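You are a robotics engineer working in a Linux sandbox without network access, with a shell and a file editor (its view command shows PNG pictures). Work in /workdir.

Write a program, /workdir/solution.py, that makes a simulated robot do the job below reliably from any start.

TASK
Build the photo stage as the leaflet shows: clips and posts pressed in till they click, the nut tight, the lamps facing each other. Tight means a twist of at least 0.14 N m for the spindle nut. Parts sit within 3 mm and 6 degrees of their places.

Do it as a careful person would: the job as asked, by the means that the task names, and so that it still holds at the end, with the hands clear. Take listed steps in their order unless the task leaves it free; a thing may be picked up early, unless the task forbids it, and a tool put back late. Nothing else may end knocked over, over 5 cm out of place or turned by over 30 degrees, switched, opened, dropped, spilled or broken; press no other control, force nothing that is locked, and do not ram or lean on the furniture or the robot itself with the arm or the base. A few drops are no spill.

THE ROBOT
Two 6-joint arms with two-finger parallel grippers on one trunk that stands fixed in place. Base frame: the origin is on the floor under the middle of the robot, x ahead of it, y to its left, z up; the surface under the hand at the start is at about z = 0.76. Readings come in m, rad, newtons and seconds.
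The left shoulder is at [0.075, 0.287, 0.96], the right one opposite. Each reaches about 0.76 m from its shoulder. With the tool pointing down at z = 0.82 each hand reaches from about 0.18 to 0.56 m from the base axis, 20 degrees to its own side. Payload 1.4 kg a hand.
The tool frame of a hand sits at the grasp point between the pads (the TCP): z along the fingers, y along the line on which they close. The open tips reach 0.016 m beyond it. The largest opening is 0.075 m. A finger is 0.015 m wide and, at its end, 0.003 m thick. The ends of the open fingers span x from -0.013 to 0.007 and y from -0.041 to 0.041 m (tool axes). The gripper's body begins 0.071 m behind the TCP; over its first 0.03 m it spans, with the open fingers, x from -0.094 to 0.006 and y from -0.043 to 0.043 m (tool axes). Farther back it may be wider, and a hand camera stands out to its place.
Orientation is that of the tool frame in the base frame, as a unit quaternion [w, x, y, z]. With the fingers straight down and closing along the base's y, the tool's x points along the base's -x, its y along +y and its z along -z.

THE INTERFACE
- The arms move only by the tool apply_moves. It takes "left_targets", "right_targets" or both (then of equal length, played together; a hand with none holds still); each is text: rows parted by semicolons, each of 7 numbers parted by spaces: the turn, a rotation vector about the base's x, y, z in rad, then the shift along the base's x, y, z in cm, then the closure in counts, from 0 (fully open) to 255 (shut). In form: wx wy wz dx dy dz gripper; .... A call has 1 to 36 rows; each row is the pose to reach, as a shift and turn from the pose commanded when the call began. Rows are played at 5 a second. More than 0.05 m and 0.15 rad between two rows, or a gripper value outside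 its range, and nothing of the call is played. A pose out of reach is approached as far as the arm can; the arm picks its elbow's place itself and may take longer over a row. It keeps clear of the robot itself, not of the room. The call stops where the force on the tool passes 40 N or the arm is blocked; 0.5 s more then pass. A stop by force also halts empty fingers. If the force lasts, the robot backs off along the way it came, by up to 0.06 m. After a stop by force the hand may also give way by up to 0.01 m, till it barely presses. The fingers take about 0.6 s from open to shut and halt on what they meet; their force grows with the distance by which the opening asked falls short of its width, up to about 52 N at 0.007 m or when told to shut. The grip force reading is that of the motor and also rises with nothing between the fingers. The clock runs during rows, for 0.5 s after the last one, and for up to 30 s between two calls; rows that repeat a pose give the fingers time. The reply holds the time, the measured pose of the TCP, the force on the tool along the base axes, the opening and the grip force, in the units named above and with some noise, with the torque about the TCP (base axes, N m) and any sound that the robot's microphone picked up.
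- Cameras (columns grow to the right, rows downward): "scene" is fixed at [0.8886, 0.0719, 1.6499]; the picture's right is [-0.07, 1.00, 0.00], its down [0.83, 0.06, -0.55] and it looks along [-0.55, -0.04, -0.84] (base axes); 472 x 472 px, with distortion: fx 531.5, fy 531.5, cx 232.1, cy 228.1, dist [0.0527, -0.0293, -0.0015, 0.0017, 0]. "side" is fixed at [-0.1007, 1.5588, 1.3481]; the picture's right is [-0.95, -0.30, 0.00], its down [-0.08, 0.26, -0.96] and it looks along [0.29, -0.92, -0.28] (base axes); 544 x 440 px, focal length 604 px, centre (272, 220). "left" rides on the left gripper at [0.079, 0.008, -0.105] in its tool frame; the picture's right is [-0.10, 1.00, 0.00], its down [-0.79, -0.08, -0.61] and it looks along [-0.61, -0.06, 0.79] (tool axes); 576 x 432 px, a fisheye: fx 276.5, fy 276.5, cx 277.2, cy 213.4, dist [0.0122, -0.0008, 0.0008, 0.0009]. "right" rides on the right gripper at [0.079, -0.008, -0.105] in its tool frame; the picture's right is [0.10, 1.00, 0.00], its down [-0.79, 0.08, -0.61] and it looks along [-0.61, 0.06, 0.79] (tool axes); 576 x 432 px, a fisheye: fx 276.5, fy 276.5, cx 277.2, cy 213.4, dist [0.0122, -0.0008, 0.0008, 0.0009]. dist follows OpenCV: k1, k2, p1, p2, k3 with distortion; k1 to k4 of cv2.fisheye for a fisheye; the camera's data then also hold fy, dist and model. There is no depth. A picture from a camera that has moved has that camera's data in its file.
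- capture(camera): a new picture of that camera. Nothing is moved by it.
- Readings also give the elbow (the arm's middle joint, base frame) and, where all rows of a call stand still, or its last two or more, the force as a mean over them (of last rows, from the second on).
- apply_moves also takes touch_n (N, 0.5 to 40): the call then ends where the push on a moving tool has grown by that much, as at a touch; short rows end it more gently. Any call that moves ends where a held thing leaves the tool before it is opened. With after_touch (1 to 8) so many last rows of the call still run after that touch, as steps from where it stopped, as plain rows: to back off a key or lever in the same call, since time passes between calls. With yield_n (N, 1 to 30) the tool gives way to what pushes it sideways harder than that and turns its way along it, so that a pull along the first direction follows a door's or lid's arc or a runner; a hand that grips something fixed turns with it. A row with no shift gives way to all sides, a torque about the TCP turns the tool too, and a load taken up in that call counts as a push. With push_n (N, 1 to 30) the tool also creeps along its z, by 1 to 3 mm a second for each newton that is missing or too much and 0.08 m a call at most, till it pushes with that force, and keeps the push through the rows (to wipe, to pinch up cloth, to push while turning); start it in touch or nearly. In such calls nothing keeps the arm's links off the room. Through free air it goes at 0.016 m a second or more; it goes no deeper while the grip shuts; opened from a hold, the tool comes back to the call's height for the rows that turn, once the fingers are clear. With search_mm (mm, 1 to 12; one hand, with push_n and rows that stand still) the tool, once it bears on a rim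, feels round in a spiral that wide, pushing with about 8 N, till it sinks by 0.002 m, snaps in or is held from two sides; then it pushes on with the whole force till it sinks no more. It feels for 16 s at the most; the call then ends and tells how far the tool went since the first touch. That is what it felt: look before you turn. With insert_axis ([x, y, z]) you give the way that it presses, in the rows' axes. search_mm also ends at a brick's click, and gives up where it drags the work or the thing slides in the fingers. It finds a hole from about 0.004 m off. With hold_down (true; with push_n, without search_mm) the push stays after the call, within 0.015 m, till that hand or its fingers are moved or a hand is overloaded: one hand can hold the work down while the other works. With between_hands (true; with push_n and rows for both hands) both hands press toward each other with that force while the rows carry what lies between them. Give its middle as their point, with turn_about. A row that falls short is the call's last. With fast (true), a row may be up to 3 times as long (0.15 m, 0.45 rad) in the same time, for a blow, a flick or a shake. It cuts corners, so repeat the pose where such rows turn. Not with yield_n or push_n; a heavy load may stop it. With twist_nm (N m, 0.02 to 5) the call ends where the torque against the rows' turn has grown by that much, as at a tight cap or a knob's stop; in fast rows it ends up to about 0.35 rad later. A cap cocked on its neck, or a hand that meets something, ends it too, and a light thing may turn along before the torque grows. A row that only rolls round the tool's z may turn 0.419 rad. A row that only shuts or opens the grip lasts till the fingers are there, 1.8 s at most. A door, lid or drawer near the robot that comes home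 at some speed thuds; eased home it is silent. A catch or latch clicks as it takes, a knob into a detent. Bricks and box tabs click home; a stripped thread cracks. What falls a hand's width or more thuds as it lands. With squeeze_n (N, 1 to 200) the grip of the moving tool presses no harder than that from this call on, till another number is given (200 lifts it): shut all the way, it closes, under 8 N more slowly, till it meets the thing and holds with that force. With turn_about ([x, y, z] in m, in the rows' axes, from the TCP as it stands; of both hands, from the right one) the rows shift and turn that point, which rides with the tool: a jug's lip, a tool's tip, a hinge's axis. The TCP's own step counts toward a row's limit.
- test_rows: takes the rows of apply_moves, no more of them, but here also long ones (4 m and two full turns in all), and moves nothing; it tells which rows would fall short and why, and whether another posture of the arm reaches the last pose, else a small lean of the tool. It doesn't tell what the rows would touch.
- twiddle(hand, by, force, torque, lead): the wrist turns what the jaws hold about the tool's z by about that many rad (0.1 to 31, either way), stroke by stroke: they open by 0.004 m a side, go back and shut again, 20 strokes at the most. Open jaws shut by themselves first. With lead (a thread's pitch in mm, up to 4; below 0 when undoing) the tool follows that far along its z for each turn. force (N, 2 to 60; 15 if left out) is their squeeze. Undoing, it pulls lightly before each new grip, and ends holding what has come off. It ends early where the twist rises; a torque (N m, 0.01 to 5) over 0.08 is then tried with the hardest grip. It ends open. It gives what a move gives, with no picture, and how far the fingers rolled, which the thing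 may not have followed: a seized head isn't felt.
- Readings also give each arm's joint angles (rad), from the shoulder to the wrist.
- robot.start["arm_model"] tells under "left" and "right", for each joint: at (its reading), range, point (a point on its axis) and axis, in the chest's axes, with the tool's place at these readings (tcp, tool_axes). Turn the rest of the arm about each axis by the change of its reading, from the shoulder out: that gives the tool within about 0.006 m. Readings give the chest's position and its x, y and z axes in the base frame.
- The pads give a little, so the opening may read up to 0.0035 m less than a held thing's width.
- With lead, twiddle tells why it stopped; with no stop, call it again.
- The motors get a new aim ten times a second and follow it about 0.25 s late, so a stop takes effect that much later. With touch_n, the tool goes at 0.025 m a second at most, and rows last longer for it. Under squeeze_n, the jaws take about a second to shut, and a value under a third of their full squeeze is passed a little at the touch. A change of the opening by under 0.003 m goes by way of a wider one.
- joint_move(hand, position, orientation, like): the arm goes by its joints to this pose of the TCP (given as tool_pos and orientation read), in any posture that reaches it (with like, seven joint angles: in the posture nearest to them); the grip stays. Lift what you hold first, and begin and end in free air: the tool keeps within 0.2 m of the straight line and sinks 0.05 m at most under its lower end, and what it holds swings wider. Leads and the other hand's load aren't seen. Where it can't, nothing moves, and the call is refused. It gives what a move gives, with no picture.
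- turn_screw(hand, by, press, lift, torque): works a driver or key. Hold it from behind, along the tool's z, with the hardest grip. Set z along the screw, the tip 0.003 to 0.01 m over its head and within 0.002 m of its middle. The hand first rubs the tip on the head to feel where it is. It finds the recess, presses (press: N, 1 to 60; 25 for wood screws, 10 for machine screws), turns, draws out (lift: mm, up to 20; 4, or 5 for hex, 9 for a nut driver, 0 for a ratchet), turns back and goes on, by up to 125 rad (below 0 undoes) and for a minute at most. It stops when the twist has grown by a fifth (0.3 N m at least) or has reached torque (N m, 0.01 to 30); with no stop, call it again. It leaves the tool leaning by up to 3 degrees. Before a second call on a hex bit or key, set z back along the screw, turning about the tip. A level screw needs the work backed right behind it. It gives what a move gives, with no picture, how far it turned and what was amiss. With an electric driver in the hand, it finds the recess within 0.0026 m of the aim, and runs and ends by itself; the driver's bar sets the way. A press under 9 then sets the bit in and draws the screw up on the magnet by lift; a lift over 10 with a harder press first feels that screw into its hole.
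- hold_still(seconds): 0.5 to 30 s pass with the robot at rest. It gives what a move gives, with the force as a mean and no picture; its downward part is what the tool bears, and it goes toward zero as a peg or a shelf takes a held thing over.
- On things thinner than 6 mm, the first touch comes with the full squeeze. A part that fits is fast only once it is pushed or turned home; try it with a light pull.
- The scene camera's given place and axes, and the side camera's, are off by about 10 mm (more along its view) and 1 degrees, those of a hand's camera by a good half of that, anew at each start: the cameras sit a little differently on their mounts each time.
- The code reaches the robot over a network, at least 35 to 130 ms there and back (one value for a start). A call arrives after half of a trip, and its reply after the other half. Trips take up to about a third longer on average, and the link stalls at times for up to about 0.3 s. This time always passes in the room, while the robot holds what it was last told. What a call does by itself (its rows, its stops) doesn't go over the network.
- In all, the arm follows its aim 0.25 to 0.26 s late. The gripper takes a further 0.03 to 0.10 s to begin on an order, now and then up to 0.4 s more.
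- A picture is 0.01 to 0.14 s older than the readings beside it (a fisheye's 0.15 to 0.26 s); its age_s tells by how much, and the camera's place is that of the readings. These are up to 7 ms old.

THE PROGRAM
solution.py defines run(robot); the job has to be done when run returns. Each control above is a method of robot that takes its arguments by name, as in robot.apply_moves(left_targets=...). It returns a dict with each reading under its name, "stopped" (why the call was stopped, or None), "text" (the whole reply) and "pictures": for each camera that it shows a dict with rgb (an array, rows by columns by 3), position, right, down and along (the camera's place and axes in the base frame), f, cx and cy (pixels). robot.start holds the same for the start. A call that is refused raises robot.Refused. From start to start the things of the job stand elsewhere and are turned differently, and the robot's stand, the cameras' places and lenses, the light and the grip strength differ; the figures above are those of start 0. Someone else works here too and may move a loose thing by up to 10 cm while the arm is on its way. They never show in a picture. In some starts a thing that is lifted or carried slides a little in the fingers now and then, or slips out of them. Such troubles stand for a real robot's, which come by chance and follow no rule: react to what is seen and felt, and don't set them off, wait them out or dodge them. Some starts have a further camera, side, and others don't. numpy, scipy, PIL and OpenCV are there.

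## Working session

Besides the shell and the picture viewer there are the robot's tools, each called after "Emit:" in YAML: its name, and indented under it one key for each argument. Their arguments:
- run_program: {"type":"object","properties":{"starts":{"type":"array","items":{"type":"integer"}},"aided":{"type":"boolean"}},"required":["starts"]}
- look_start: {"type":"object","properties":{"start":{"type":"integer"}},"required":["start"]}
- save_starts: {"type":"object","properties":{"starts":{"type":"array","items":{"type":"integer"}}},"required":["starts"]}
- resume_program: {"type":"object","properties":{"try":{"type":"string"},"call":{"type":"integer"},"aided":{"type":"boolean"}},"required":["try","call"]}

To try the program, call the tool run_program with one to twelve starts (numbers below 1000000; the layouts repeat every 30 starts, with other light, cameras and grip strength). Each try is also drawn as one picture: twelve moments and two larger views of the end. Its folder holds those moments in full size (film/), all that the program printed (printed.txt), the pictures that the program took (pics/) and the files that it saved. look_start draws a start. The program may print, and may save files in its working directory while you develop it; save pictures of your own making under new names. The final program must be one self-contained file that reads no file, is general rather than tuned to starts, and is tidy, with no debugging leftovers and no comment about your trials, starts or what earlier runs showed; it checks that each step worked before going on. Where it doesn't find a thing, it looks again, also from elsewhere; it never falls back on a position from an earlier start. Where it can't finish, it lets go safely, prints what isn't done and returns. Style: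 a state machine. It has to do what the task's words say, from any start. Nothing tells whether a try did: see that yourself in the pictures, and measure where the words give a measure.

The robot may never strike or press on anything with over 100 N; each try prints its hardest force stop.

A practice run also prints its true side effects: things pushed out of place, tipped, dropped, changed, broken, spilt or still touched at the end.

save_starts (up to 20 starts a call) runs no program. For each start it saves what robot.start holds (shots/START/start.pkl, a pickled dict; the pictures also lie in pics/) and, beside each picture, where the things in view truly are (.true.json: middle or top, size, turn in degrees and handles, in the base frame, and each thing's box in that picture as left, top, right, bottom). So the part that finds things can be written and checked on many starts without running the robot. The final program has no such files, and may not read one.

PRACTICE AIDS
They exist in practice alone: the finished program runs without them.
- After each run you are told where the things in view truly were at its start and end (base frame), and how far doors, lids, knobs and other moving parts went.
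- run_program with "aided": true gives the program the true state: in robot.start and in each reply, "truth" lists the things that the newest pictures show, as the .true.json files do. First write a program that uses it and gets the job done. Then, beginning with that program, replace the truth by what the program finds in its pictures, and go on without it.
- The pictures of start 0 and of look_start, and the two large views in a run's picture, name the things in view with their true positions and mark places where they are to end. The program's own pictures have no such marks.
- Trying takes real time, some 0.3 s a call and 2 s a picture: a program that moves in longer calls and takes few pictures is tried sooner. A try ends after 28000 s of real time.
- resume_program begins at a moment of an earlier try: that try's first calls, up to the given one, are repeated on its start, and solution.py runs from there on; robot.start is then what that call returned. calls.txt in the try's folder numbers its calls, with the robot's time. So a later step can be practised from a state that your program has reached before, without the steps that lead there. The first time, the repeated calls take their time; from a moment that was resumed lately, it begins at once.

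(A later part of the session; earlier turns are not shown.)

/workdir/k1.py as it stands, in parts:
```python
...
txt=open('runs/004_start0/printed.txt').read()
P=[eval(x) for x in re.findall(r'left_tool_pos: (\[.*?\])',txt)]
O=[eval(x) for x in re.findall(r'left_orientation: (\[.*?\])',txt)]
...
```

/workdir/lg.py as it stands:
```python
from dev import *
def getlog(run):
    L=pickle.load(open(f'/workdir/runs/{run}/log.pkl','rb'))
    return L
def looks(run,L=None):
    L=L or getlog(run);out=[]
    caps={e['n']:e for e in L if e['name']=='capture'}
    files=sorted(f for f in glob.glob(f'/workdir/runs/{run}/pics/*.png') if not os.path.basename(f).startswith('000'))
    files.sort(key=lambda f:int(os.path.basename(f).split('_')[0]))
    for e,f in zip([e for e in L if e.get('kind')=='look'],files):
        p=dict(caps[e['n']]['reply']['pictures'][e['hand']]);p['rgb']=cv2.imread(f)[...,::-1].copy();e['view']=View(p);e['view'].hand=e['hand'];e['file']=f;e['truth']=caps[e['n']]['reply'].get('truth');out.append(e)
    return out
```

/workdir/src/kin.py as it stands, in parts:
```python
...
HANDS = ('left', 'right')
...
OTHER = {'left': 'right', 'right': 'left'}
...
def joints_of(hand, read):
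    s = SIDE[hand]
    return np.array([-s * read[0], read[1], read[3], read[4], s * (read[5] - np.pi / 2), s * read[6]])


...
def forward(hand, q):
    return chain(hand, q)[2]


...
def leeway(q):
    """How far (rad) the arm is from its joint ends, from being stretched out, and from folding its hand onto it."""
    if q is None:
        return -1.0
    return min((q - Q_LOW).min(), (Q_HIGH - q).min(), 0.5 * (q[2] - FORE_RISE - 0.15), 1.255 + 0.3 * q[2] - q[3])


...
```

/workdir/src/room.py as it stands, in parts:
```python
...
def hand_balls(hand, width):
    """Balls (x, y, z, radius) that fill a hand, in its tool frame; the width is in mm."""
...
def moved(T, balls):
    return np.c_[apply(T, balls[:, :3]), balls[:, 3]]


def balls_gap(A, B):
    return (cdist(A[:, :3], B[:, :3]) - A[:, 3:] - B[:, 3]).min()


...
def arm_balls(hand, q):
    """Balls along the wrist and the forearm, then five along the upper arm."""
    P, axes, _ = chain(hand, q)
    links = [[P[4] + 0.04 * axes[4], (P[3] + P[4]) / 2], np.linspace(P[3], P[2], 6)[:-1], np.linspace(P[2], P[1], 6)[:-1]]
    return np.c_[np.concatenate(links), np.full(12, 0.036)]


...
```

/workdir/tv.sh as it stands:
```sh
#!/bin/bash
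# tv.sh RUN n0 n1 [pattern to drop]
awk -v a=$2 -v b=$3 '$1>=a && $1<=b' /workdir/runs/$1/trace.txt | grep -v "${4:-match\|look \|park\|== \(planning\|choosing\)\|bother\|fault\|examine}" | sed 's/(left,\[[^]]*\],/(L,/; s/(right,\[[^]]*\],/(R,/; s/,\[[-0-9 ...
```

```bash
cd /workdir; W=230 ./tv.sh 015_start23 640 703 'match\|look\|way_to' | head -50; cat qq.py; ./py qq.py 015_start23 655 712 | cut -c1-220
```

```text
641 1312 [638] aim_at (left post,(0,0),0.0004) -> 0.0002883 | [-1.6 -2.4 0. ] mm [ 7.4 -3.8 28.7]
642 1315 [641] dip (left,0.02074) -> True | [-0.5 0.1 0. ] mm [ 0.2 -0.3 12.5] strain [0. 0.59 0. 0. 0. 0. ]
642 1315 [641] land (left post,(0,0)) -> None | [-0.5 0.1 0. ] mm [ 0.2 -0.3 12.5]
643 1318 [642] push (L,2,0.003,1.5,12) -> True | [-0.1 -0.3 0. ] mm [1.5 1.8 6.6] 
643 1318 [642] enter (left post) -> True | [-0.1 -0.3 0. ] mm [1.5 1.8 6.6]
644 1319 HEARD snap
644 1319 [643] push (L,2,0.008641,0,6) -> True | [-0. -0.3 0. ] mm [2.2 2.2 0.3] strain [ 0. 0.46 0.6 -0.02 0. 0. ]
644 1319 [643] slide_home (left post) -> True | [-0. -0.3 0. ] mm [2.2 2.2 0.3]
644 1319 [532] insert (left post) -> None | [-0. -0.3 0. ] mm [2.2 2.2 0.3]
647 1324 == finishing left post 
647 1324 == choosing left post 
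647 1324 == planning right post 
647 1324 [647] plan ([ 0.3825 -0.0016 0.7751],right post,None) -> Plan(Opt(right 0.00 w14 z[-0.0075 0.027 -0.9996] at [ 0.4798 -0.1107 0.7681]), seat, Opt(right 0.00 w14 z[ 0.0092 0.0335 -0.9994] at [ 0.3825 -0.0016 0.7751])) 
647 1324 == taking right post 
653 1338 [651] reach (right) -> 0.0006057 | [-0.2 -0.1 0. ] mm [ 96.6 -109.7 -7.1] 
655 1342 [653] close_on (post,right,Grasp) -> True width 13.0 of 14.0
655 1342 [647] grip (post,Opt(right 0.00 w14 z[-0.0075 0.027 -0.9996] at [ 0.4798 -0.1107 0.7681])) -> True 
656 1344 == planning right post 
656 1344 [656] plan ([ 0.3826 -0.0015 0.7751],right post,Grasp) -> Plan(Opt(right 0.00 w14 z[ 0.0025 0.0382 -0.9993] at [ 0.4817 -0.1093 0.8136]), seat, Opt(right 0.00 w14 z[ 0.0085 0.0308 -0.9995] at [ 0.3826 -0.0015 0.7751])) 
656 1344 == seating right post 
657 1349 [656] park (left) -> None 
661 1353 [659] sight (right post,(right)) -> None | [ 1.4 -2.2 0. ] mm [ 3.7 3.7 53.9]
663 1364 [662] watch (left,right post) -> True 
666 1368 [663] aim_at (right post,(0,0),0.001) -> 0.000477 | [ 1. -1. 0.] mm [ 4.3 2.1 25. ]
670 1371 [666] sight (right post,(right,left)) -> None | [ 3. 0.2 -0. ] mm [ 3.2 2.2 25.8]
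674 1377 [670] aim_at (right post,(0,0),0.0004) -> 0.0001745 | [ 1.1 -1.1 0. ] mm [ 4.7 3.1 26.9]
675 1378 STOP None ['right hand out of reach, approached as far as the arm can']
677 1379 [674] dip (right,0.01889) -> False | [ 1.3 -1.1 0. ] mm [ 4.7 4. 26.7] 
677 1379 [674] land (right post,(0,0)) -> None | [ 1.3 -1.1 0. ] mm [ 4.7 4. 26.7]
678 1381 STOP None ['right hand out of reach, approached as far as the arm can']
680 1382 [677] push (R,2,0.003,1.5,12) -> False | [ 1.3 -1.1 0. ] mm [ 4.4 4.1 26.3] 
681 1383 STOP None ['right hand out of reach, approached as far as the arm can']
683 1385 [680] push (R,4,0.003,3,12) -> False | [ 1.3 -1.1 0. ] mm [ 4.8 3.8 26. ] 
683 1385 [677] enter (right post) -> False | [ 1.3 -1.1 0. ] mm [ 4.8 3.8 26. ]
685 1387 [684] dip (right,-0.000832) -> True | [ 1.3 -1.1 0. ] mm [ 4.8 4.1 27.1] 
686 1388 [685] aim_at (right post,(0,0),0.001) -> 0.000925 | [ 1.3 -1. 0. ] mm [ 4.1 4.1 26.4]
690 1391 [686] sight (right post,(right,left)) -> None | [ 3.8 -1.2 -0. ] mm [ 4.6 3.8 25.4]
691 1393 STOP None ['right hand out of reach, approached as far as the arm can']
702 1407 [690] aim_at (right post,(0,0),0.0004) -> 0.0001074 | [ 3.4 -2.4 0. ] mm [ 5. 4. 29.6]
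703 1408 STOP None ['right hand out of reach, approached as far as the arm can']
from lg import *
np.set_printoptions(precision=3,suppress=True,linewidth=200)
L=getlog(sys.argv[1])
for e in L:
    if e.get('kind')=='send' and int(sys.argv[2])<=e['n']<=int(sys.argv[3]):
        T=forward(e['hand'],e['q'])
        print(e['n'],e['hand'][0],'q',e['q'],'lag',(1000*(e['aim']-e['q'])).round(),'p',T[:3,3],'z',T[:3,2].round(2),'x',T[:3,0].round(2))
655 r q [0.511 0.862 1.192 0.995 0.039 1.283] lag [ -5. -32. -21. -17.  15.  10.] p [ 0.492 -0.099  0.829] z [ 0.06  0.08 -1.  ] x [ 0.22 -0.97 -0.06]
656 r q [0.509 0.821 1.084 1.14  0.039 1.285] lag [ -5. -35. -28.  30.  15.  12.] p [ 0.492 -0.099  0.874] z [ 0.07  0.08 -0.99] x [ 0.23 -0.97 -0.06]
657 l q [ 0.649 -0.14   1.667  1.161 -0.016 -0.101] lag [  7. -22. -17.  17. -12. -10.] p [0.291 0.477 1.057] z [ 0.36  0.25 -0.9 ] x [-0.77 -0.46 -0.44]
658 r q [0.798 0.817 1.025 1.162 0.026 0.475] lag [  4. -42. -15.  17. -18. -18.] p [0.392 0.017 0.889] z [ 0.08  0.12 -0.99] x [-0.29 -0.95 -0.13]
659 r q [0.798 0.819 1.028 1.159 0.032 0.473] lag [ 4. -4. -7. 17.  7. 10.] p [0.391 0.018 0.887] z [ 0.07  0.12 -0.99] x [-0.29 -0.95 -0.13]
660 r q [0.798 0.819 1.028 1.161 0.032 0.473] lag [ 4. -4. -6. 16.  7. 10.] p [0.39  0.018 0.887] z [ 0.07  0.12 -0.99] x [-0.29 -0.95 -0.13]
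662 r q [0.794 0.853 1.084 1.089 0.044 0.483] lag [ -4.  29.  11. -22.  17.  15.] p [0.391 0.017 0.858] z [ 0.05  0.11 -0.99] x [-0.28 -0.95 -0.12]
663 l q [-0.173  0.148  2.149  0.478 -0.96  -0.974] lag [-10.  24.  15. -24. -15. -18.] p [0.365 0.129 0.909] z [ 0.06 -0.84 -0.54] x [-0.2   0.52 -0.83]
664 r q [0.798 0.853 1.084 1.093 0.044 0.485] lag [-0. -1. -2. 11. 13.  8.] p [0.389 0.018 0.858] z [ 0.05  0.11 -0.99] x [-0.28 -0.95 -0.12]
665 r q [0.799 0.853 1.084 1.094 0.044 0.565] lag [ 3. -3. -4. 13. 13. 18.] p [0.392 0.017 0.858] z [ 0.05  0.11 -0.99] x [-0.2  -0.97 -0.12]
666 r q [0.799 0.853 1.084 1.094 0.044 0.567] lag [ 4. -3. -4. 15. 13.  8.] p [0.392 0.017 0.858] z [ 0.05  0.11 -0.99] x [-0.2  -0.97 -0.12]
667 r q [0.799 0.853 1.084 1.094 0.044 0.567] lag [ 4. -3. -4. 15. 13.  8.] p [0.392 0.017 0.858] z [ 0.05  0.11 -0.99] x [-0.2  -0.97 -0.12]
669 l q [-0.175  0.148  2.152  0.476 -0.962 -0.977] lag [ -8.  23.  11. -22. -13. -15.] p [0.365 0.129 0.908] z [ 0.06 -0.84 -0.53] x [-0.19  0.52 -0.83]
671 r q [0.812 0.88  1.04  1.122 0.007 0.478] lag [  6.  27. -18.  17. -21. -20.] p [0.39  0.02  0.857] z [ 0.06  0.08 -1.  ] x [-0.27 -0.96 -0.09]
672 r q [0.812 0.88  1.035 1.124 0.009 0.478] lag [ 5. -3.  1. 11. 10.  9.] p [0.39  0.021 0.859] z [ 0.06  0.08 -0.99] x [-0.27 -0.96 -0.09]
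673 r q [0.812 0.88  1.035 1.124 0.005 0.499] lag [ 4. -3. -3. 14. 19. 17.] p [0.392 0.02  0.859] z [ 0.07  0.08 -0.99] x [-0.25 -0.96 -0.09]
674 r q [0.812 0.88  1.035 1.124 0.005 0.501] lag [ 4. -4. -4. 13. 13.  8.] p [0.392 0.02  0.859] z [ 0.07  0.08 -0.99] x [-0.25 -0.96 -0.09]
677 r q [0.811 0.88  1.035 1.121 0.004 0.499] lag [ 2.  1. -0.  1.  1.  2.] p [0.392 0.02  0.859] z [ 0.07  0.08 -0.99] x [-0.25 -0.96 -0.09]
680 r q [0.811 0.88  1.037 1.119 0.004 0.499] lag [ 1.  1.  0. -2.  1.  2.] p [0.392 0.02  0.858] z [ 0.07  0.08 -0.99] x [-0.25 -0.96 -0.09]
683 r q [0.81  0.88  1.038 1.119 0.005 0.506] lag [ 1.  1. -1. -0.  3.  2.] p [0.393 0.02  0.858] z [ 0.07  0.08 -0.99] x [-0.25 -0.96 -0.09]
684 r q [0.812 0.88  1.037 1.12  0.007 0.506] lag [ 2. -4. -3. 12. 11. 10.] p [0.392 0.021 0.858] z [ 0.07  0.08 -0.99] x [-0.25 -0.96 -0.09]
685 r q [0.812 0.878 1.035 1.122 0.007 0.508] lag [  3. -38.  -1.  10.  11.   8.] p [0.392 0.021 0.86 ] z [ 0.07  0.08 -0.99] x [-0.24 -0.96 -0.1 ]
686 r q [0.813 0.88  1.037 1.122 0.007 0.508] lag [ 3. -6. -6. 14. 13. 10.] p [0.391 0.021 0.859] z [ 0.07  0.08 -0.99] x [-0.24 -0.97 -0.09]
687 r q [0.813 0.88  1.037 1.122 0.007 0.508] lag [ 3. -6. -6. 14. 13. 10.] p [0.391 0.021 0.859] z [ 0.07  0.08 -0.99] x [-0.24 -0.97 -0.09]
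689 l q [-0.175  0.15   2.152  0.478 -0.96  -0.977] lag [-0. -0.  0.  0.  0.  0.] p [0.364 0.129 0.907] z [ 0.06 -0.84 -0.54] x [-0.2   0.52 -0.83]
693 r q [0.812 0.879 1.023 1.128 0.005 0.501] lag [ 1.  1.  3.  2. -0. -0.] p [0.393 0.022 0.862] z [ 0.07  0.08 -0.99] x [-0.25 -0.96 -0.1 ]
694 r q [0.813 0.879 1.023 1.129 0.007 0.501] lag [ 3. -4. -3. 13. 11. 10.] p [0.393 0.022 0.862] z [ 0.07  0.08 -0.99] x [-0.25 -0.96 -0.1 ]
695 r q [ 0.813  0.879  1.023  1.129 -0.01   0.412] lag [ 4. -3. -5. 13. 18. 14.] p [0.391 0.022 0.862] z [ 0.08  0.07 -0.99] x [-0.34 -0.94 -0.1 ]
696 r q [ 0.813  0.879  1.023  1.13  -0.01   0.412] lag [ 5. -4. -3. 12. 13. 10.] p [0.391 0.021 0.863] z [ 0.08  0.07 -0.99] x [-0.34 -0.94 -0.1 ]
697 r q [ 0.814  0.878  1.024  1.13  -0.002  0.428] lag [ 4. -3. -6. 14. 15. 15.] p [0.39  0.022 0.862] z [ 0.08  0.08 -0.99] x [-0.32 -0.94 -0.1 ]
698 r q [ 0.813  0.878  1.023  1.131 -0.002  0.428] lag [ 4. -4. -2. 13. 12. 10.] p [0.39  0.022 0.863] z [ 0.08  0.08 -0.99] x [-0.32 -0.94 -0.1 ]
699 r q [ 0.815  0.878  1.023  1.13  -0.009  0.428] lag [ 3. -4. -4. 14. 20. 10.] p [0.391 0.022 0.863] z [ 0.08  0.07 -0.99] x [-0.32 -0.94 -0.1 ]
700 r q [ 0.814  0.878  1.023  1.131 -0.009  0.428] lag [ 5. -4. -4. 13. 12. 10.] p [0.391 0.022 0.863] z [ 0.08  0.07 -0.99] x [-0.32 -0.94 -0.1 ]
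701 r q [ 0.815  0.88   1.021  1.131 -0.009  0.428] lag [ 3. -5. -2. 13. 20. 10.] p [0.391 0.022 0.863] z [ 0.08  0.07 -0.99] x [-0.32 -0.94 -0.1 ]
702 r q [ 0.815  0.878  1.023  1.131 -0.009  0.428] lag [ 5. -2. -6. 14. 13. 10.] p [0.391 0.022 0.863] z [ 0.08  0.07 -0.99] x [-0.32 -0.94 -0.1 ]
705 r q [ 0.814  0.879  1.023  1.129 -0.012  0.428] lag [1. 0. 2. 2. 3. 0.] p [0.391 0.021 0.862] z [ 0.08  0.07 -0.99] x [-0.32 -0.94 -0.1 ]
708 r q [ 0.813  0.88   1.026  1.108 -0.01   0.428] lag [ 0.  1.  2. -1.  1. -0.] p [0.394 0.024 0.861] z [ 0.09  0.09 -0.99] x [-0.32 -0.94 -0.11]
711 r q [0.813 0.88  1.028 1.089 0.009 0.433] lag [ 1.  2.  0. -2.  2.  0.] p [0.395 0.029 0.86 ] z [ 0.09  0.11 -0.99] x [-0.31 -0.94 -0.13]
712 r q [0.815 0.88  1.026 1.091 0.011 0.433] lag [ 2. -4. -2. 12. 11. 10.] p [0.394 0.03  0.86 ] z [ 0.09  0.11 -0.99] x [-0.31 -0.94 -0.13]
```

```bash
cd /workdir; sed -n 60,200p src/kin.py; grep -c "out of reach" runs/01[245]_*/trace.txt
```

```text
def apply(T, pts):
    return np.asarray(pts, float) @ T[:3, :3].T + T[:3, 3]


def shifted(T, d):
    return pose(T[:3, :3], T[:3, 3] + d)


def unit(v):
    v = np.asarray(v, float)
    return v / (np.linalg.norm(v, axis=-1, keepdims=True) + 1e-12)


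def wrap(a, period=2 * np.pi):
    return (a + period / 2) % period - period / 2


def gap(A, B):
    """Distance and angle between two poses."""
    return np.linalg.norm(A[:3, 3] - B[:3, 3]), np.linalg.norm(rotvec(A[:3, :3] @ B[:3, :3].T))


def nudged(T, e):
    """A pose turned about its own origin by e[:3] and shifted by e[3:]."""
    return pose(rot(e[:3]) @ T[:3, :3], T[:3, 3] + e[3:])


def offset(A, B):
    """The nudge that takes pose B to pose A."""
    return np.r_[rotvec(A[:3, :3] @ B[:3, :3].T), A[:3, 3] - B[:3, 3]]


def spread(tilt, turn, level, height):
    """A covariance of nudges from standard deviations in degrees and mm."""
    return np.diag(np.r_[np.radians([tilt, tilt, turn]), np.array([level, level, height]) / 1000] ** 2)


def about(cov, lever):
    """A covariance of nudges about some point, as seen at another that lies by the lever from it."""
    A = np.eye(6)
    A[3:, :3] = np.cross(np.eye(3), lever).T
    return A @ cov @ A.T


def heading_of(T):
    return np.arctan2(T[1, 0], T[0, 0])


def between(A, B, s):
    return pose(rot(s * rotvec(B[:3, :3] @ A[:3, :3].T)) @ A[:3, :3], (1 - s) * A[:3, 3] + s * B[:3, 3])


# ---------------------------------------------------------------- arm kinematics
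# Joint angles are kept as turns about the base's own axes, the same for both arms:
# shoulder yaw, three pitches, wrist swing, wrist roll.

UPPER, FORE, FORE_RISE = 0.264, np.hypot(0.245, 0.06), np.arctan2(0.06, 0.245)
WRIST_DROP, TCP_AT = 0.074, np.array([0.044, 0.0, 0.1663])
Q_LOW = np.array([-2.5, -1.53, 0.035, -1.535, -1.535, -2.059])
Q_HIGH = np.array([2.5, 2.05, 3.05, 1.535, 1.535, 2.059])


def shoulder(hand):
    return np.array([0.06, 0.3 * SIDE[hand], 0.96])


def joints_of(hand, read):
    s = SIDE[hand]
    return np.array([-s * read[0], read[1], read[3], read[4], s * (read[5] - np.pi / 2), s * read[6]])


def chain(hand, q):
    """Points on the joint axes, the axes and the tool pose."""
    R1 = rz(q[0])
    p1 = shoulder(hand)
    p2 = p1 + 0.02 * R1[:, 0]
    p3 = p2 + R1 @ ry(q[1]) @ [0, 0, UPPER]
    p4 = p3 + R1 @ ry(q[1] + q[2] - np.pi / 2 - FORE_RISE) @ [FORE, 0, 0]
    R4 = R1 @ ry(q[1] + q[2] + q[3] - np.pi)
    p5 = p4 - WRIST_DROP * R4[:, 2]
    R5 = R4 @ rx(q[4])
    R = R5 @ rz(q[5]) @ DOWN
    points = np.array([p1, p2, p3, p4, p5, p5])
    axes = np.array([UP, R1[:, 1], R1[:, 1], R1[:, 1], R4[:, 0], R5[:, 2]])
    return points, axes, pose(R, p5 + R @ TCP_AT)


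def forward(hand, q):
    return chain(hand, q)[2]


def jacobian(hand, q, at=None):
    """Turn and shift of the tool (or of a point that rides with it) for each joint."""
    points, axes, T = chain(hand, q)
    return np.vstack([axes.T, np.cross(axes, (T[:3, 3] if at is None else at) - points).T])


def weight_torque(hand, q):
    """Roughly what the links' weight does to each joint, in N m."""
    P, axes, T = chain(hand, q)
    links = [(1, 1.2, (P[1] + P[2]) / 2), (2, 1.0, (P[2] + P[3]) / 2), (3, 0.45, (P[3] + P[4]) / 2),
             (5, 1.0, apply(T, [-0.035, 0, -0.1]))]
    return sum(9.81 * mass * (np.arange(6) <= last) * (axes * np.cross(UP, centre - P)).sum(1)
               for last, mass, centre in links)


def inverse(hand, T):
    """Joint angles for a tool pose, or None where the arm is too short."""
    w = T[:3, 3] - T[:3, :3] @ TCP_AT - shoulder(hand)
    yaw = np.arctan2(w[1], w[0])
    M = rz(-yaw) @ T[:3, :3] @ DOWN
    swing = -np.arcsin(np.clip(M[1, 2], -1, 1))
    pitch, roll = np.arctan2(M[0, 2], M[2, 2]), np.arctan2(M[1, 0], M[1, 1])
    r = np.hypot(w[0], w[1]) + WRIST_DROP * np.sin(pitch) - 0.02
    z = w[2] + WRIST_DROP * np.cos(pitch)
    c = (r * r + z * z - UPPER ** 2 - FORE ** 2) / (2 * UPPER * FORE)
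    if abs(c) > 1:
        return None
    bend = np.arccos(c)
    q2 = np.arctan2(r, z) - np.arctan2(FORE * np.sin(bend), UPPER + FORE * c)
    q3 = bend + FORE_RISE
    return np.array([yaw, q2, q3, wrap(pitch + np.pi - q2 - q3), swing, roll])


def leeway(q):
    """How far (rad) the arm is from its joint ends, from being stretched out, and from folding its hand onto it."""
    if q is None:
        return -1.0
    return min((q - Q_LOW).min(), (Q_HIGH - q).min(), 0.5 * (q[2] - FORE_RISE - 0.15), 1.255 + 0.3 * q[2] - q[3])


def read_pose(reply, hand):
    w, x, y, z = reply[hand + '_orientation']
    return pose(Rotation.from_quat([x, y, z, w]).as_matrix(), reply[hand + '_tool_pos'])


def tool_pose(p, heading, lean):
    """Fingers down with their back to the heading, then leant out along it."""
    return pose(rz(heading) @ ry(-lean) @ DOWN, p)
runs/012_start0/trace.txt:0
runs/012_start2/trace.txt:5
runs/012_start22/trace.txt:2
runs/012_start3/trace.txt:0
runs/012_start4/trace.txt:5
runs/012_start5/trace.txt:0
runs/014_start11/trace.txt:0
runs/014_start12/trace.txt:0
runs/014_start13/trace.txt:12
runs/014_start16/trace.txt:0
runs/014_start19/trace.txt:5
runs/014_start21/trace.txt:0
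runs/014_start24/trace.txt:0
runs/014_start26/trace.txt:0
runs/014_start29/trace.txt:0
runs/014_start8/trace.txt:3
runs/015_start10/trace.txt:0
runs/015_start13/trace.txt:0
runs/015_start15/trace.txt:0
runs/015_start19/trace.txt:0
runs/015_start20/trace.txt:37
runs/015_start23/trace.txt:29
runs/015_start27/trace.txt:0
runs/015_start28/trace.txt:0
runs/015_start6/trace.txt:5
runs/015_start7/trace.txt:4
```

```bash
cd /workdir; cat lg.py | head -40; cat > w1.py <<'EOF'
from lg import *
import glob
np.set_printoptions(precision=3,suppress=True,linewidth=220)
for run in sorted(glob.glob('runs/01[245]_*')):
    run=run[5:]; L=getlog(run); st={}; last=None
    for i,e in enumerate(L):
        if e['name']=='apply_moves':
            r=e['reply']; k=[a for a in r if 'reach' in a]
            if k:
                h='left' if 'left' in k[0] else 'right'; o=OTHER[h]
                q={x:joints_of(x,r[x+'_joint angles']) for x in HANDS}
                B={x:np.concatenate([moved(forward(x,q[x]),hand_balls(x,round(r[x+'_width']*1000))),arm_balls(x,q[x])]) for x in HANDS}
                gaps=cdist(B[h][:,:3],B[o][:,:3])-B[h][:,3:]-B[o][:,3]
                key=(h,tuple(q[o].round(1)))
                if key!=last: print(run,e['n'],h,r[k[0]],'q',q[h],'lee %.2f'%leeway(q[h]),'other',q[o],'gap hh %.0f  h-link %.0f link-h %.0f ll %.0f'%tuple(1000*x for x in (gaps[:-10,:-10].min(),gaps[:-10,-10:].min(),gaps[-10:,:-10].min(),gaps[-10:,-10:].min())))
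                last=key
EOF
./py w1.py
```

```text
from dev import *
def getlog(run):
    L=pickle.load(open(f'/workdir/runs/{run}/log.pkl','rb'))
    return L
def looks(run,L=None):
    L=L or getlog(run);out=[]
    caps={e['n']:e for e in L if e['name']=='capture'}
    files=sorted(f for f in glob.glob(f'/workdir/runs/{run}/pics/*.png') if not os.path.basename(f).startswith('000'))
    files.sort(key=lambda f:int(os.path.basename(f).split('_')[0]))
    for e,f in zip([e for e in L if e.get('kind')=='look'],files):
        p=dict(caps[e['n']]['reply']['pictures'][e['hand']]);p['rgb']=cv2.imread(f)[...,::-1].copy();e['view']=View(p);e['view'].hand=e['hand'];e['file']=f;e['truth']=caps[e['n']]['reply'].get('truth');out.append(e)
    return out
012_start2 604 right row 6 (row 6: the arm would meet the robot's body; short by 0.005 m and 0.0 rad) q [0.592 0.091 2.501 0.557 0.15  1.674] lee 0.39 other [-0.257  0.344  1.639  1.241  0.209  1.841] gap hh 218  h-link 359 link-h 251 ll 360
012_start4 441 right row 6 (row 6: the arm would meet the robot's body; short by 0.009 m and 0.0 rad) q [1.094 0.71  1.574 0.843 0.211 1.719] lee 0.34 other [ 0.653 -0.171  1.712  1.138  0.007 -0.019] gap hh 286  h-link 206 link-h 292 ll 227
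014_start13 1184 right row 14 (row 14: the arm would meet the robot's body; short by 0.013 m and 0.0 rad) q [ 1.185  0.461  1.895  0.298 -0.749 -1.086] lee 0.75 other [ 0.26   0.267  1.854  1.141 -1.004 -1.737] gap hh 149  h-link 179 link-h 242 ll 226
014_start19 627 right row 9 (row 9: the arm would meet the robot's body; short by 0.015 m and 0.052 rad) q [ 1.614  0.183  1.6    1.377 -0.045  0.01 ] lee 0.16 other [ 0.693 -0.14   1.672  1.201 -0.042 -0.049] gap hh 317  h-link 164 link-h 365 ll 197
015_start20 692 left row 5 (row 5: the arm would meet the other arm; short by 0.005 m and 0.017 rad) q [-0.675  0.632  1.34   1.196  0.078 -0.819] lee 0.34 other [0.298 0.693 1.295 0.908 0.976 1.051] gap hh 39  h-link 128 link-h 106 ll 152
015_start23 675 right row 1 (row 1: the arm would meet the other arm; short by 0.003 m and 0.0 rad) q [0.813 0.881 1.035 1.122 0.005 0.501] lee 0.32 other [-0.176  0.15   2.154  0.476 -0.962 -0.977] gap hh 21  h-link 130 link-h 86 ll 140
015_start23 736 right row 2 (row 2: the arm would meet the other arm; short by 0.008 m and 0.017 rad) q [ 0.815  0.895  0.995  1.147 -0.     0.436] lee 0.30 other [-0.173  0.15   2.149  0.48  -0.962 -0.979] gap hh 19  h-link 128 link-h 86 ll 138
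015_start23 947 right row 3 (row 3: joint 4 at its end (1 is at the shoulder); short by 0.006 m and 0.017 rad) q [ 1.157  0.766  1.178  1.503 -0.637 -1.918] lee 0.03 other [ 0.656 -0.15   1.655  1.162 -0.016 -0.096] gap hh 251  h-link 170 link-h 250 ll 188
015_start6 850 right row 5 (row 5: the arm would meet the other arm; short by 0.004 m and 0.0 rad) q [ 0.785  0.649  1.194  1.068 -0.267 -0.757] lee 0.40 other [-0.206  0.759  1.021  1.391 -1.026 -1.492] gap hh 33  h-link 117 link-h 117 ll 154
015_start7 885 right row 3 (row 3: the arm would meet the other arm; short by 0.004 m and 0.0 rad) q [ 0.937  0.712  1.14   0.881 -0.382 -0.883] lee 0.37 other [-0.052  0.471  1.464  1.201 -0.993 -1.583] gap hh 29  h-link 117 link-h 123 ll 158
```

```bash
cd /workdir; cat > w2.py <<'EOF'
from lg import *
import glob
np.set_printoptions(precision=0,suppress=True,linewidth=220)
def groups(h,q,w):
    b=hand_balls(h,round(w*1000)); B=moved(forward(h,q),b); r=np.round(b[:,3]*1000,1); A=arm_balls(h,q)
    return dict(f=B[r==0],p=B[r==12.5],b=B[r==35],c=B[(r==10)|(r==22)],w=A[:2],l=A[2:])
G='fpbcwl'; pairs=[a+b for i,a in enumerate(G) for b in G[i:]]
print(' '*22,' '.join('%4s'%p for p in pairs))
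free=[]
for run in sorted(glob.glob('runs/01[2345]_*')):
    run=run[5:]; L=getlog(run); last=None; aims={}
    for i,e in enumerate(L):
        if e['name']=='apply_moves':
            r=e['reply']; k=[a for a in r if 'reach' in a]
            q={x:joints_of(x,r[x+'_joint angles']) for x in HANDS}
            if np.linalg.norm(np.subtract(r['left_tool_pos'],r['right_tool_pos']))>.3: continue
            A,B=(groups(x,q[x],r[x+'_width']) for x in HANDS)
            g=np.array([1000*min(balls_gap(A[p[0]],B[p[1]]),balls_gap(A[p[1]],B[p[0]])) for p in pairs])
            if k and 'other arm' in r[k[0]]:
                key=tuple((g/6).round())
                if key!=last: print('%-16s %5d'%(run,e['n']),' '.join('%4.0f'%x for x in g))
                last=key
            elif not k: free.append((g,run,e['n']))
F=np.array([f[0] for f in free]); print('%-22s'%'free min',' '.join('%4.0f'%x for x in F.min(0)))
print('%-22s'%'free 1%',' '.join('%4.0f'%x for x in np.percentile(F,1,axis=0)))
print('%-22s'%'free 5%',' '.join('%4.0f'%x for x in np.percentile(F,5,axis=0)))
print('%-22s'%'free 20%',' '.join('%4.0f'%x for x in np.percentile(F,20,axis=0)))
for j,p in enumerate(pairs):
    i=F[:,j].argmin(); print(p,'%-14s %4d'%free[i][1:],' '.join('%4.0f'%x for x in F[i]))
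EOF
./py w2.py
```

```text
                         ff   fp   fb   fc   fw   fl   pp   pb   pc   pw   pl   bb   bc   bw   bl   cc   cw   cl   ww   wl   ll
015_start20        692   54   39   66  129   44  108   80   80  137   43  106  116  163   81  145  225  137  203  121  128  152
015_start20        695   54   39   65  128   44  108   79   80  137   43  106  115  163   81  145  224  136  203  121  128  152
015_start20        698   54   39   65  129   44  108   80   80  137   43  107  116  163   81  145  225  137  203  121  128  152
015_start20        737   54   38   65  128   43  107   80   80  137   43  106  115  163   81  144  224  136  202  120  128  151
015_start20        765   56   39   67  130   46  113   76   82  136   45  112  117  164   84  150  226  140  208  120  126  153
015_start20        768   54   38   66  129   44  112   75   81  135   44  111  117  163   83  150  225  138  207  119  126  152
015_start20        771   55   39   67  130   45  112   76   82  136   45  111  117  164   84  150  226  139  207  120  126  152
015_start20        791   56   40   68  131   46  112   79   83  138   45  110  118  165   84  149  227  139  207  122  129  154
015_start20        794   55   39   67  130   45  112   78   82  137   45  111  117  164   84  149  226  139  207  121  128  153
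015_start20        797   55   39   67  130   45  111   78   82  137   45  110  117  164   83  149  226  139  207  121  128  153
015_start20        822   54   37   66  129   44  108   80   82  137   44  107  117  164   82  146  225  137  204  122  130  153
015_start20        825   53   36   65  128   43  109   79   82  136   44  108  117  163   82  147  225  137  205  121  129  153
015_start20        855   55   39   67  130   45  111   80   83  138   46  110  118  165   84  149  227  139  206  122  130  154
015_start20        858   55   39   67  130   45  111   79   83  138   45  110  118  165   84  149  226  139  206  122  129  154
015_start20        861   55   38   67  130   45  110   79   83  137   45  110  118  164   83  148  226  138  206  122  129  154
015_start20        875   56   40   68  131   46  111   81   84  139   46  110  119  166   85  149  227  139  207  124  131  155
015_start20        878   56   39   68  130   45  110   81   84  139   46  110  119  165   84  149  227  139  206  123  131  155
015_start20        881   55   39   67  130   45  110   81   84  138   46  110  119  165   84  148  227  139  206  123  130  155
015_start20        886   56   40   68  131   46  114   77   83  137   46  113  119  165   85  151  227  140  209  121  128  154
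015_start20        896   54   37   66  129   44  113   74   81  135   45  113  117  163   84  151  225  139  209  119  125  151
015_start20        902   54   37   66  128   43  113   74   81  135   44  112  117  163   83  151  224  139  208  119  125  151
015_start20        906   54   37   66  129   44  113   75   82  135   45  113  118  164   84  151  225  139  209  119  125  152
015_start20        916   53   36   65  128   43  113   72   80  133   44  113  116  162   83  151  224  138  209  118  124  151
015_start20        937   56   39   68  130   44  113   77   83  137   45  112  119  165   84  151  226  139  208  120  126  152
015_start20        940   55   39   67  130   44  113   76   83  137   45  112  118  165   84  151  226  139  208  120  126  152
015_start20        943   55   38   67  130   44  112   76   82  136   45  112  118  165   84  150  226  139  208  120  126  151
015_start23        675   34   21   48  107   42  101   56   57   99   33   86   79  128   63  113  189  122  176   90  130  140
015_start23        678   34   21   48  108   42  101   56   57  100   33   86   79  129   63  113  189  122  176   91  131  140
015_start23        691   35   21   48  108   43  103   54   56   99   33   87   79  128   64  115  189  123  178   90  129  140
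015_start23        703   35   21   48  106   42  102   53   56   98   33   87   78  128   63  114  188  122  177   89  128  139
015_start23        706   33   18   47  106   42  102   52   55   97   33   87   78  128   63  114  187  122  177   89  129  140
015_start23        709   29   15   44  103   41  101   48   54   93   32   86   76  125   62  114  184  122  177   88  128  140
015_start23        714   29   15   43  103   40  102   47   52   92   30   86   75  124   61  113  183  121  176   86  126  138
015_start23        730   33   19   47  105   40  101   52   54   96   30   85   76  126   61  112  186  120  176   87  126  137
015_start23        733   33   19   46  105   40  101   51   54   96   31   86   76  126   61  113  186  120  176   87  127  137
015_start23        736   33   19   47  105   41  101   51   54   96   31   86   77  126   62  113  186  121  176   88  128  138
015_start23        752   34   20   47  103   39  100   52   54   96   30   84   76  126   60  112  185  119  175   87  126  136
015_start23        758   34   20   47  103   39   99   54   54   97   30   84   77  127   60  111  186  119  174   87  127  136
015_start23        762   33   20   47  103   39   99   53   54   97   29   84   76  126   59  111  186  118  174   87  126  136
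015_start23        774   31   17   45  103   40  104   42   48   90   29   88   72  122   60  114  182  120  178   82  120  133
015_start23        778   28   14   42  101   37  100   45   49   91   27   84   72  122   58  111  181  118  174   82  122  133
015_start23        782   28   14   42  101   36   99   45   48   90   26   83   71  121   57  110  181  117  173   82  122  133
015_start23        785   31   15   44  103   39  101   48   51   93   29   85   74  124   60  112  183  120  175   85  125  135
015_start23        799   30   16   43  101   34   96   50   48   94   24   80   71  122   55  107  182  114  170   81  121  130
015_start23        802   30   17   43  102   35   97   52   49   95   25   81   72  123   56  107  183  115  171   82  123  131
015_start23        805   31   17   44  103   35   97   52   50   95   26   81   73  123   56  108  184  115  171   83  124  132
015_start23        809   30   17   43  102   35   97   52   49   95   25   81   72  123   56  107  183  115  171   82  123  131
015_start23        829   28   15   42  100   32   92   53   48   95   23   77   71  122   53  104  182  112  167   82  121  130
015_start6         850   46   33   56   99   45  119   63   75  120   42  117  105  151   80  152  198  136  206  120  117  154
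015_start6         853   45   32   55   98   44  118   62   75  119   41  116  104  150   79  151  197  135  205  119  117  154
015_start7         885   37   29   51   89   44  125   53   68  116   43  123   98  144   82  153  187  138  205  120  117  158
015_start7         888   37   27   50   89   43  122   56   70  117   42  121   99  146   81  156  188  137  206  121  120  159
015_start7         891   38   28   50   89   43  122   56   70  117   42  121   99  146   81  157  188  137  207  121  120  159
015_start7         894   38   28   51   89   43  122   57   71  118   43  121  100  146   81  157  189  137  207  122  121  160
free min                  8    9   36    9   27   54   11   37   33   22   46   70   59   52   83   71   59  111   65   67   80
free 1%                  27   16   46   31   41   74   34   50   46   40   72   79   70   68  104  114  110  146   88   79  131
free 5%                  35   30   54   43   50   90   46   65   67   55   86   96   95   85  116  138  122  163  113  108  152
free 20%                 46   40   67   74   75  112   69   81   96   78  107  111  125  109  137  166  142  185  129  133  175
ff 014_start24    1236    8   58   67  103  122  185   81   96  144  145  189  121  165  166  213  215  214  267  211  254  306
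fp 015_start23     832   22    9   36   95   29   88   52   48   93   22   73   70  119   52  101  179  109  163   82  121  132
fb 015_start23     832   22    9   36   95   29   88   52   48   93   22   73   70  119   52  101  179  109  163   82  121  132
fc 014_start16     204   78   74   97    9  112  118  122  130   64  128  124  159   75  162  163  112  127  187  171  169  227
fw 015_start27     144   70   57   52  104   27   81  141  103  167   73   83  119  160   83  114  211  124  167  144  163  172
fl 014_start24     836   38   25   51   51   80   54  103   84  124   75   46  104  132  100   83  169  156  143  130   83  160
pp 015_start23     839   48   27   52  111   94  129   11   39   99   76  107   77  136  100  129  195  164  189  101  112  155
pb 015_start23     838   44   29   53  107   80  142   14   37   93   62  119   73  132   87  132  191  151  195   94  112  149
pc 014_start13     174   56   87  114   35  142  166  123  143   33  155  167  172   69  192  206  123   95  143  206  215  255
pw 015_start23     832   22    9   36   95   29   88   52   48   93   22   73   70  119   52  101  179  109  163   82  121  132
pl 014_start24     836   38   25   51   51   80   54  103   84  124   75   46  104  132  100   83  169  156  143  130   83  160
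bb 015_start23     832   22    9   36   95   29   88   52   48   93   22   73   70  119   52  101  179  109  163   82  121  132
bc 015_start15     160   94   98  125   31  132  164  133  138   44  137  156  171   59  174  192  109  106  162  190  197  249
bw 015_start23     832   22    9   36   95   29   88   52   48   93   22   73   70  119   52  101  179  109  163   82  121  132
bl 014_start24     836   38   25   51   51   80   54  103   84  124   75   46  104  132  100   83  169  156  143  130   83  160
cc 015_start15     385  107  113  143  111  131  187  129  157  111  141  188  171  132  151  167   71  150  172  142  156  177
cw 015_start15     399  114  100  138  113  120  196  114  146   92  122  195  182   89  152  212  143   59  113  174  173  201
cl 015_start15     401  114  100  137  116  118  194  115  146   95  121  193  183   89  151  212  145   59  111  176  176  202
ww 012_start3      723   74   60   89  152  103  165   44   69  133   81  141   91  155   87  116  219  152  193   65  100  107
wl 012_start2      519   51   38   44   48   53   73   93   60   71   65   68   92  109   99   98  102  147  156  106   67  133
ll 014_start8      436   87   90  120  150  122  168  101  120  150  134  161  157  182  160  122  227  168  186  182  101   80
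```

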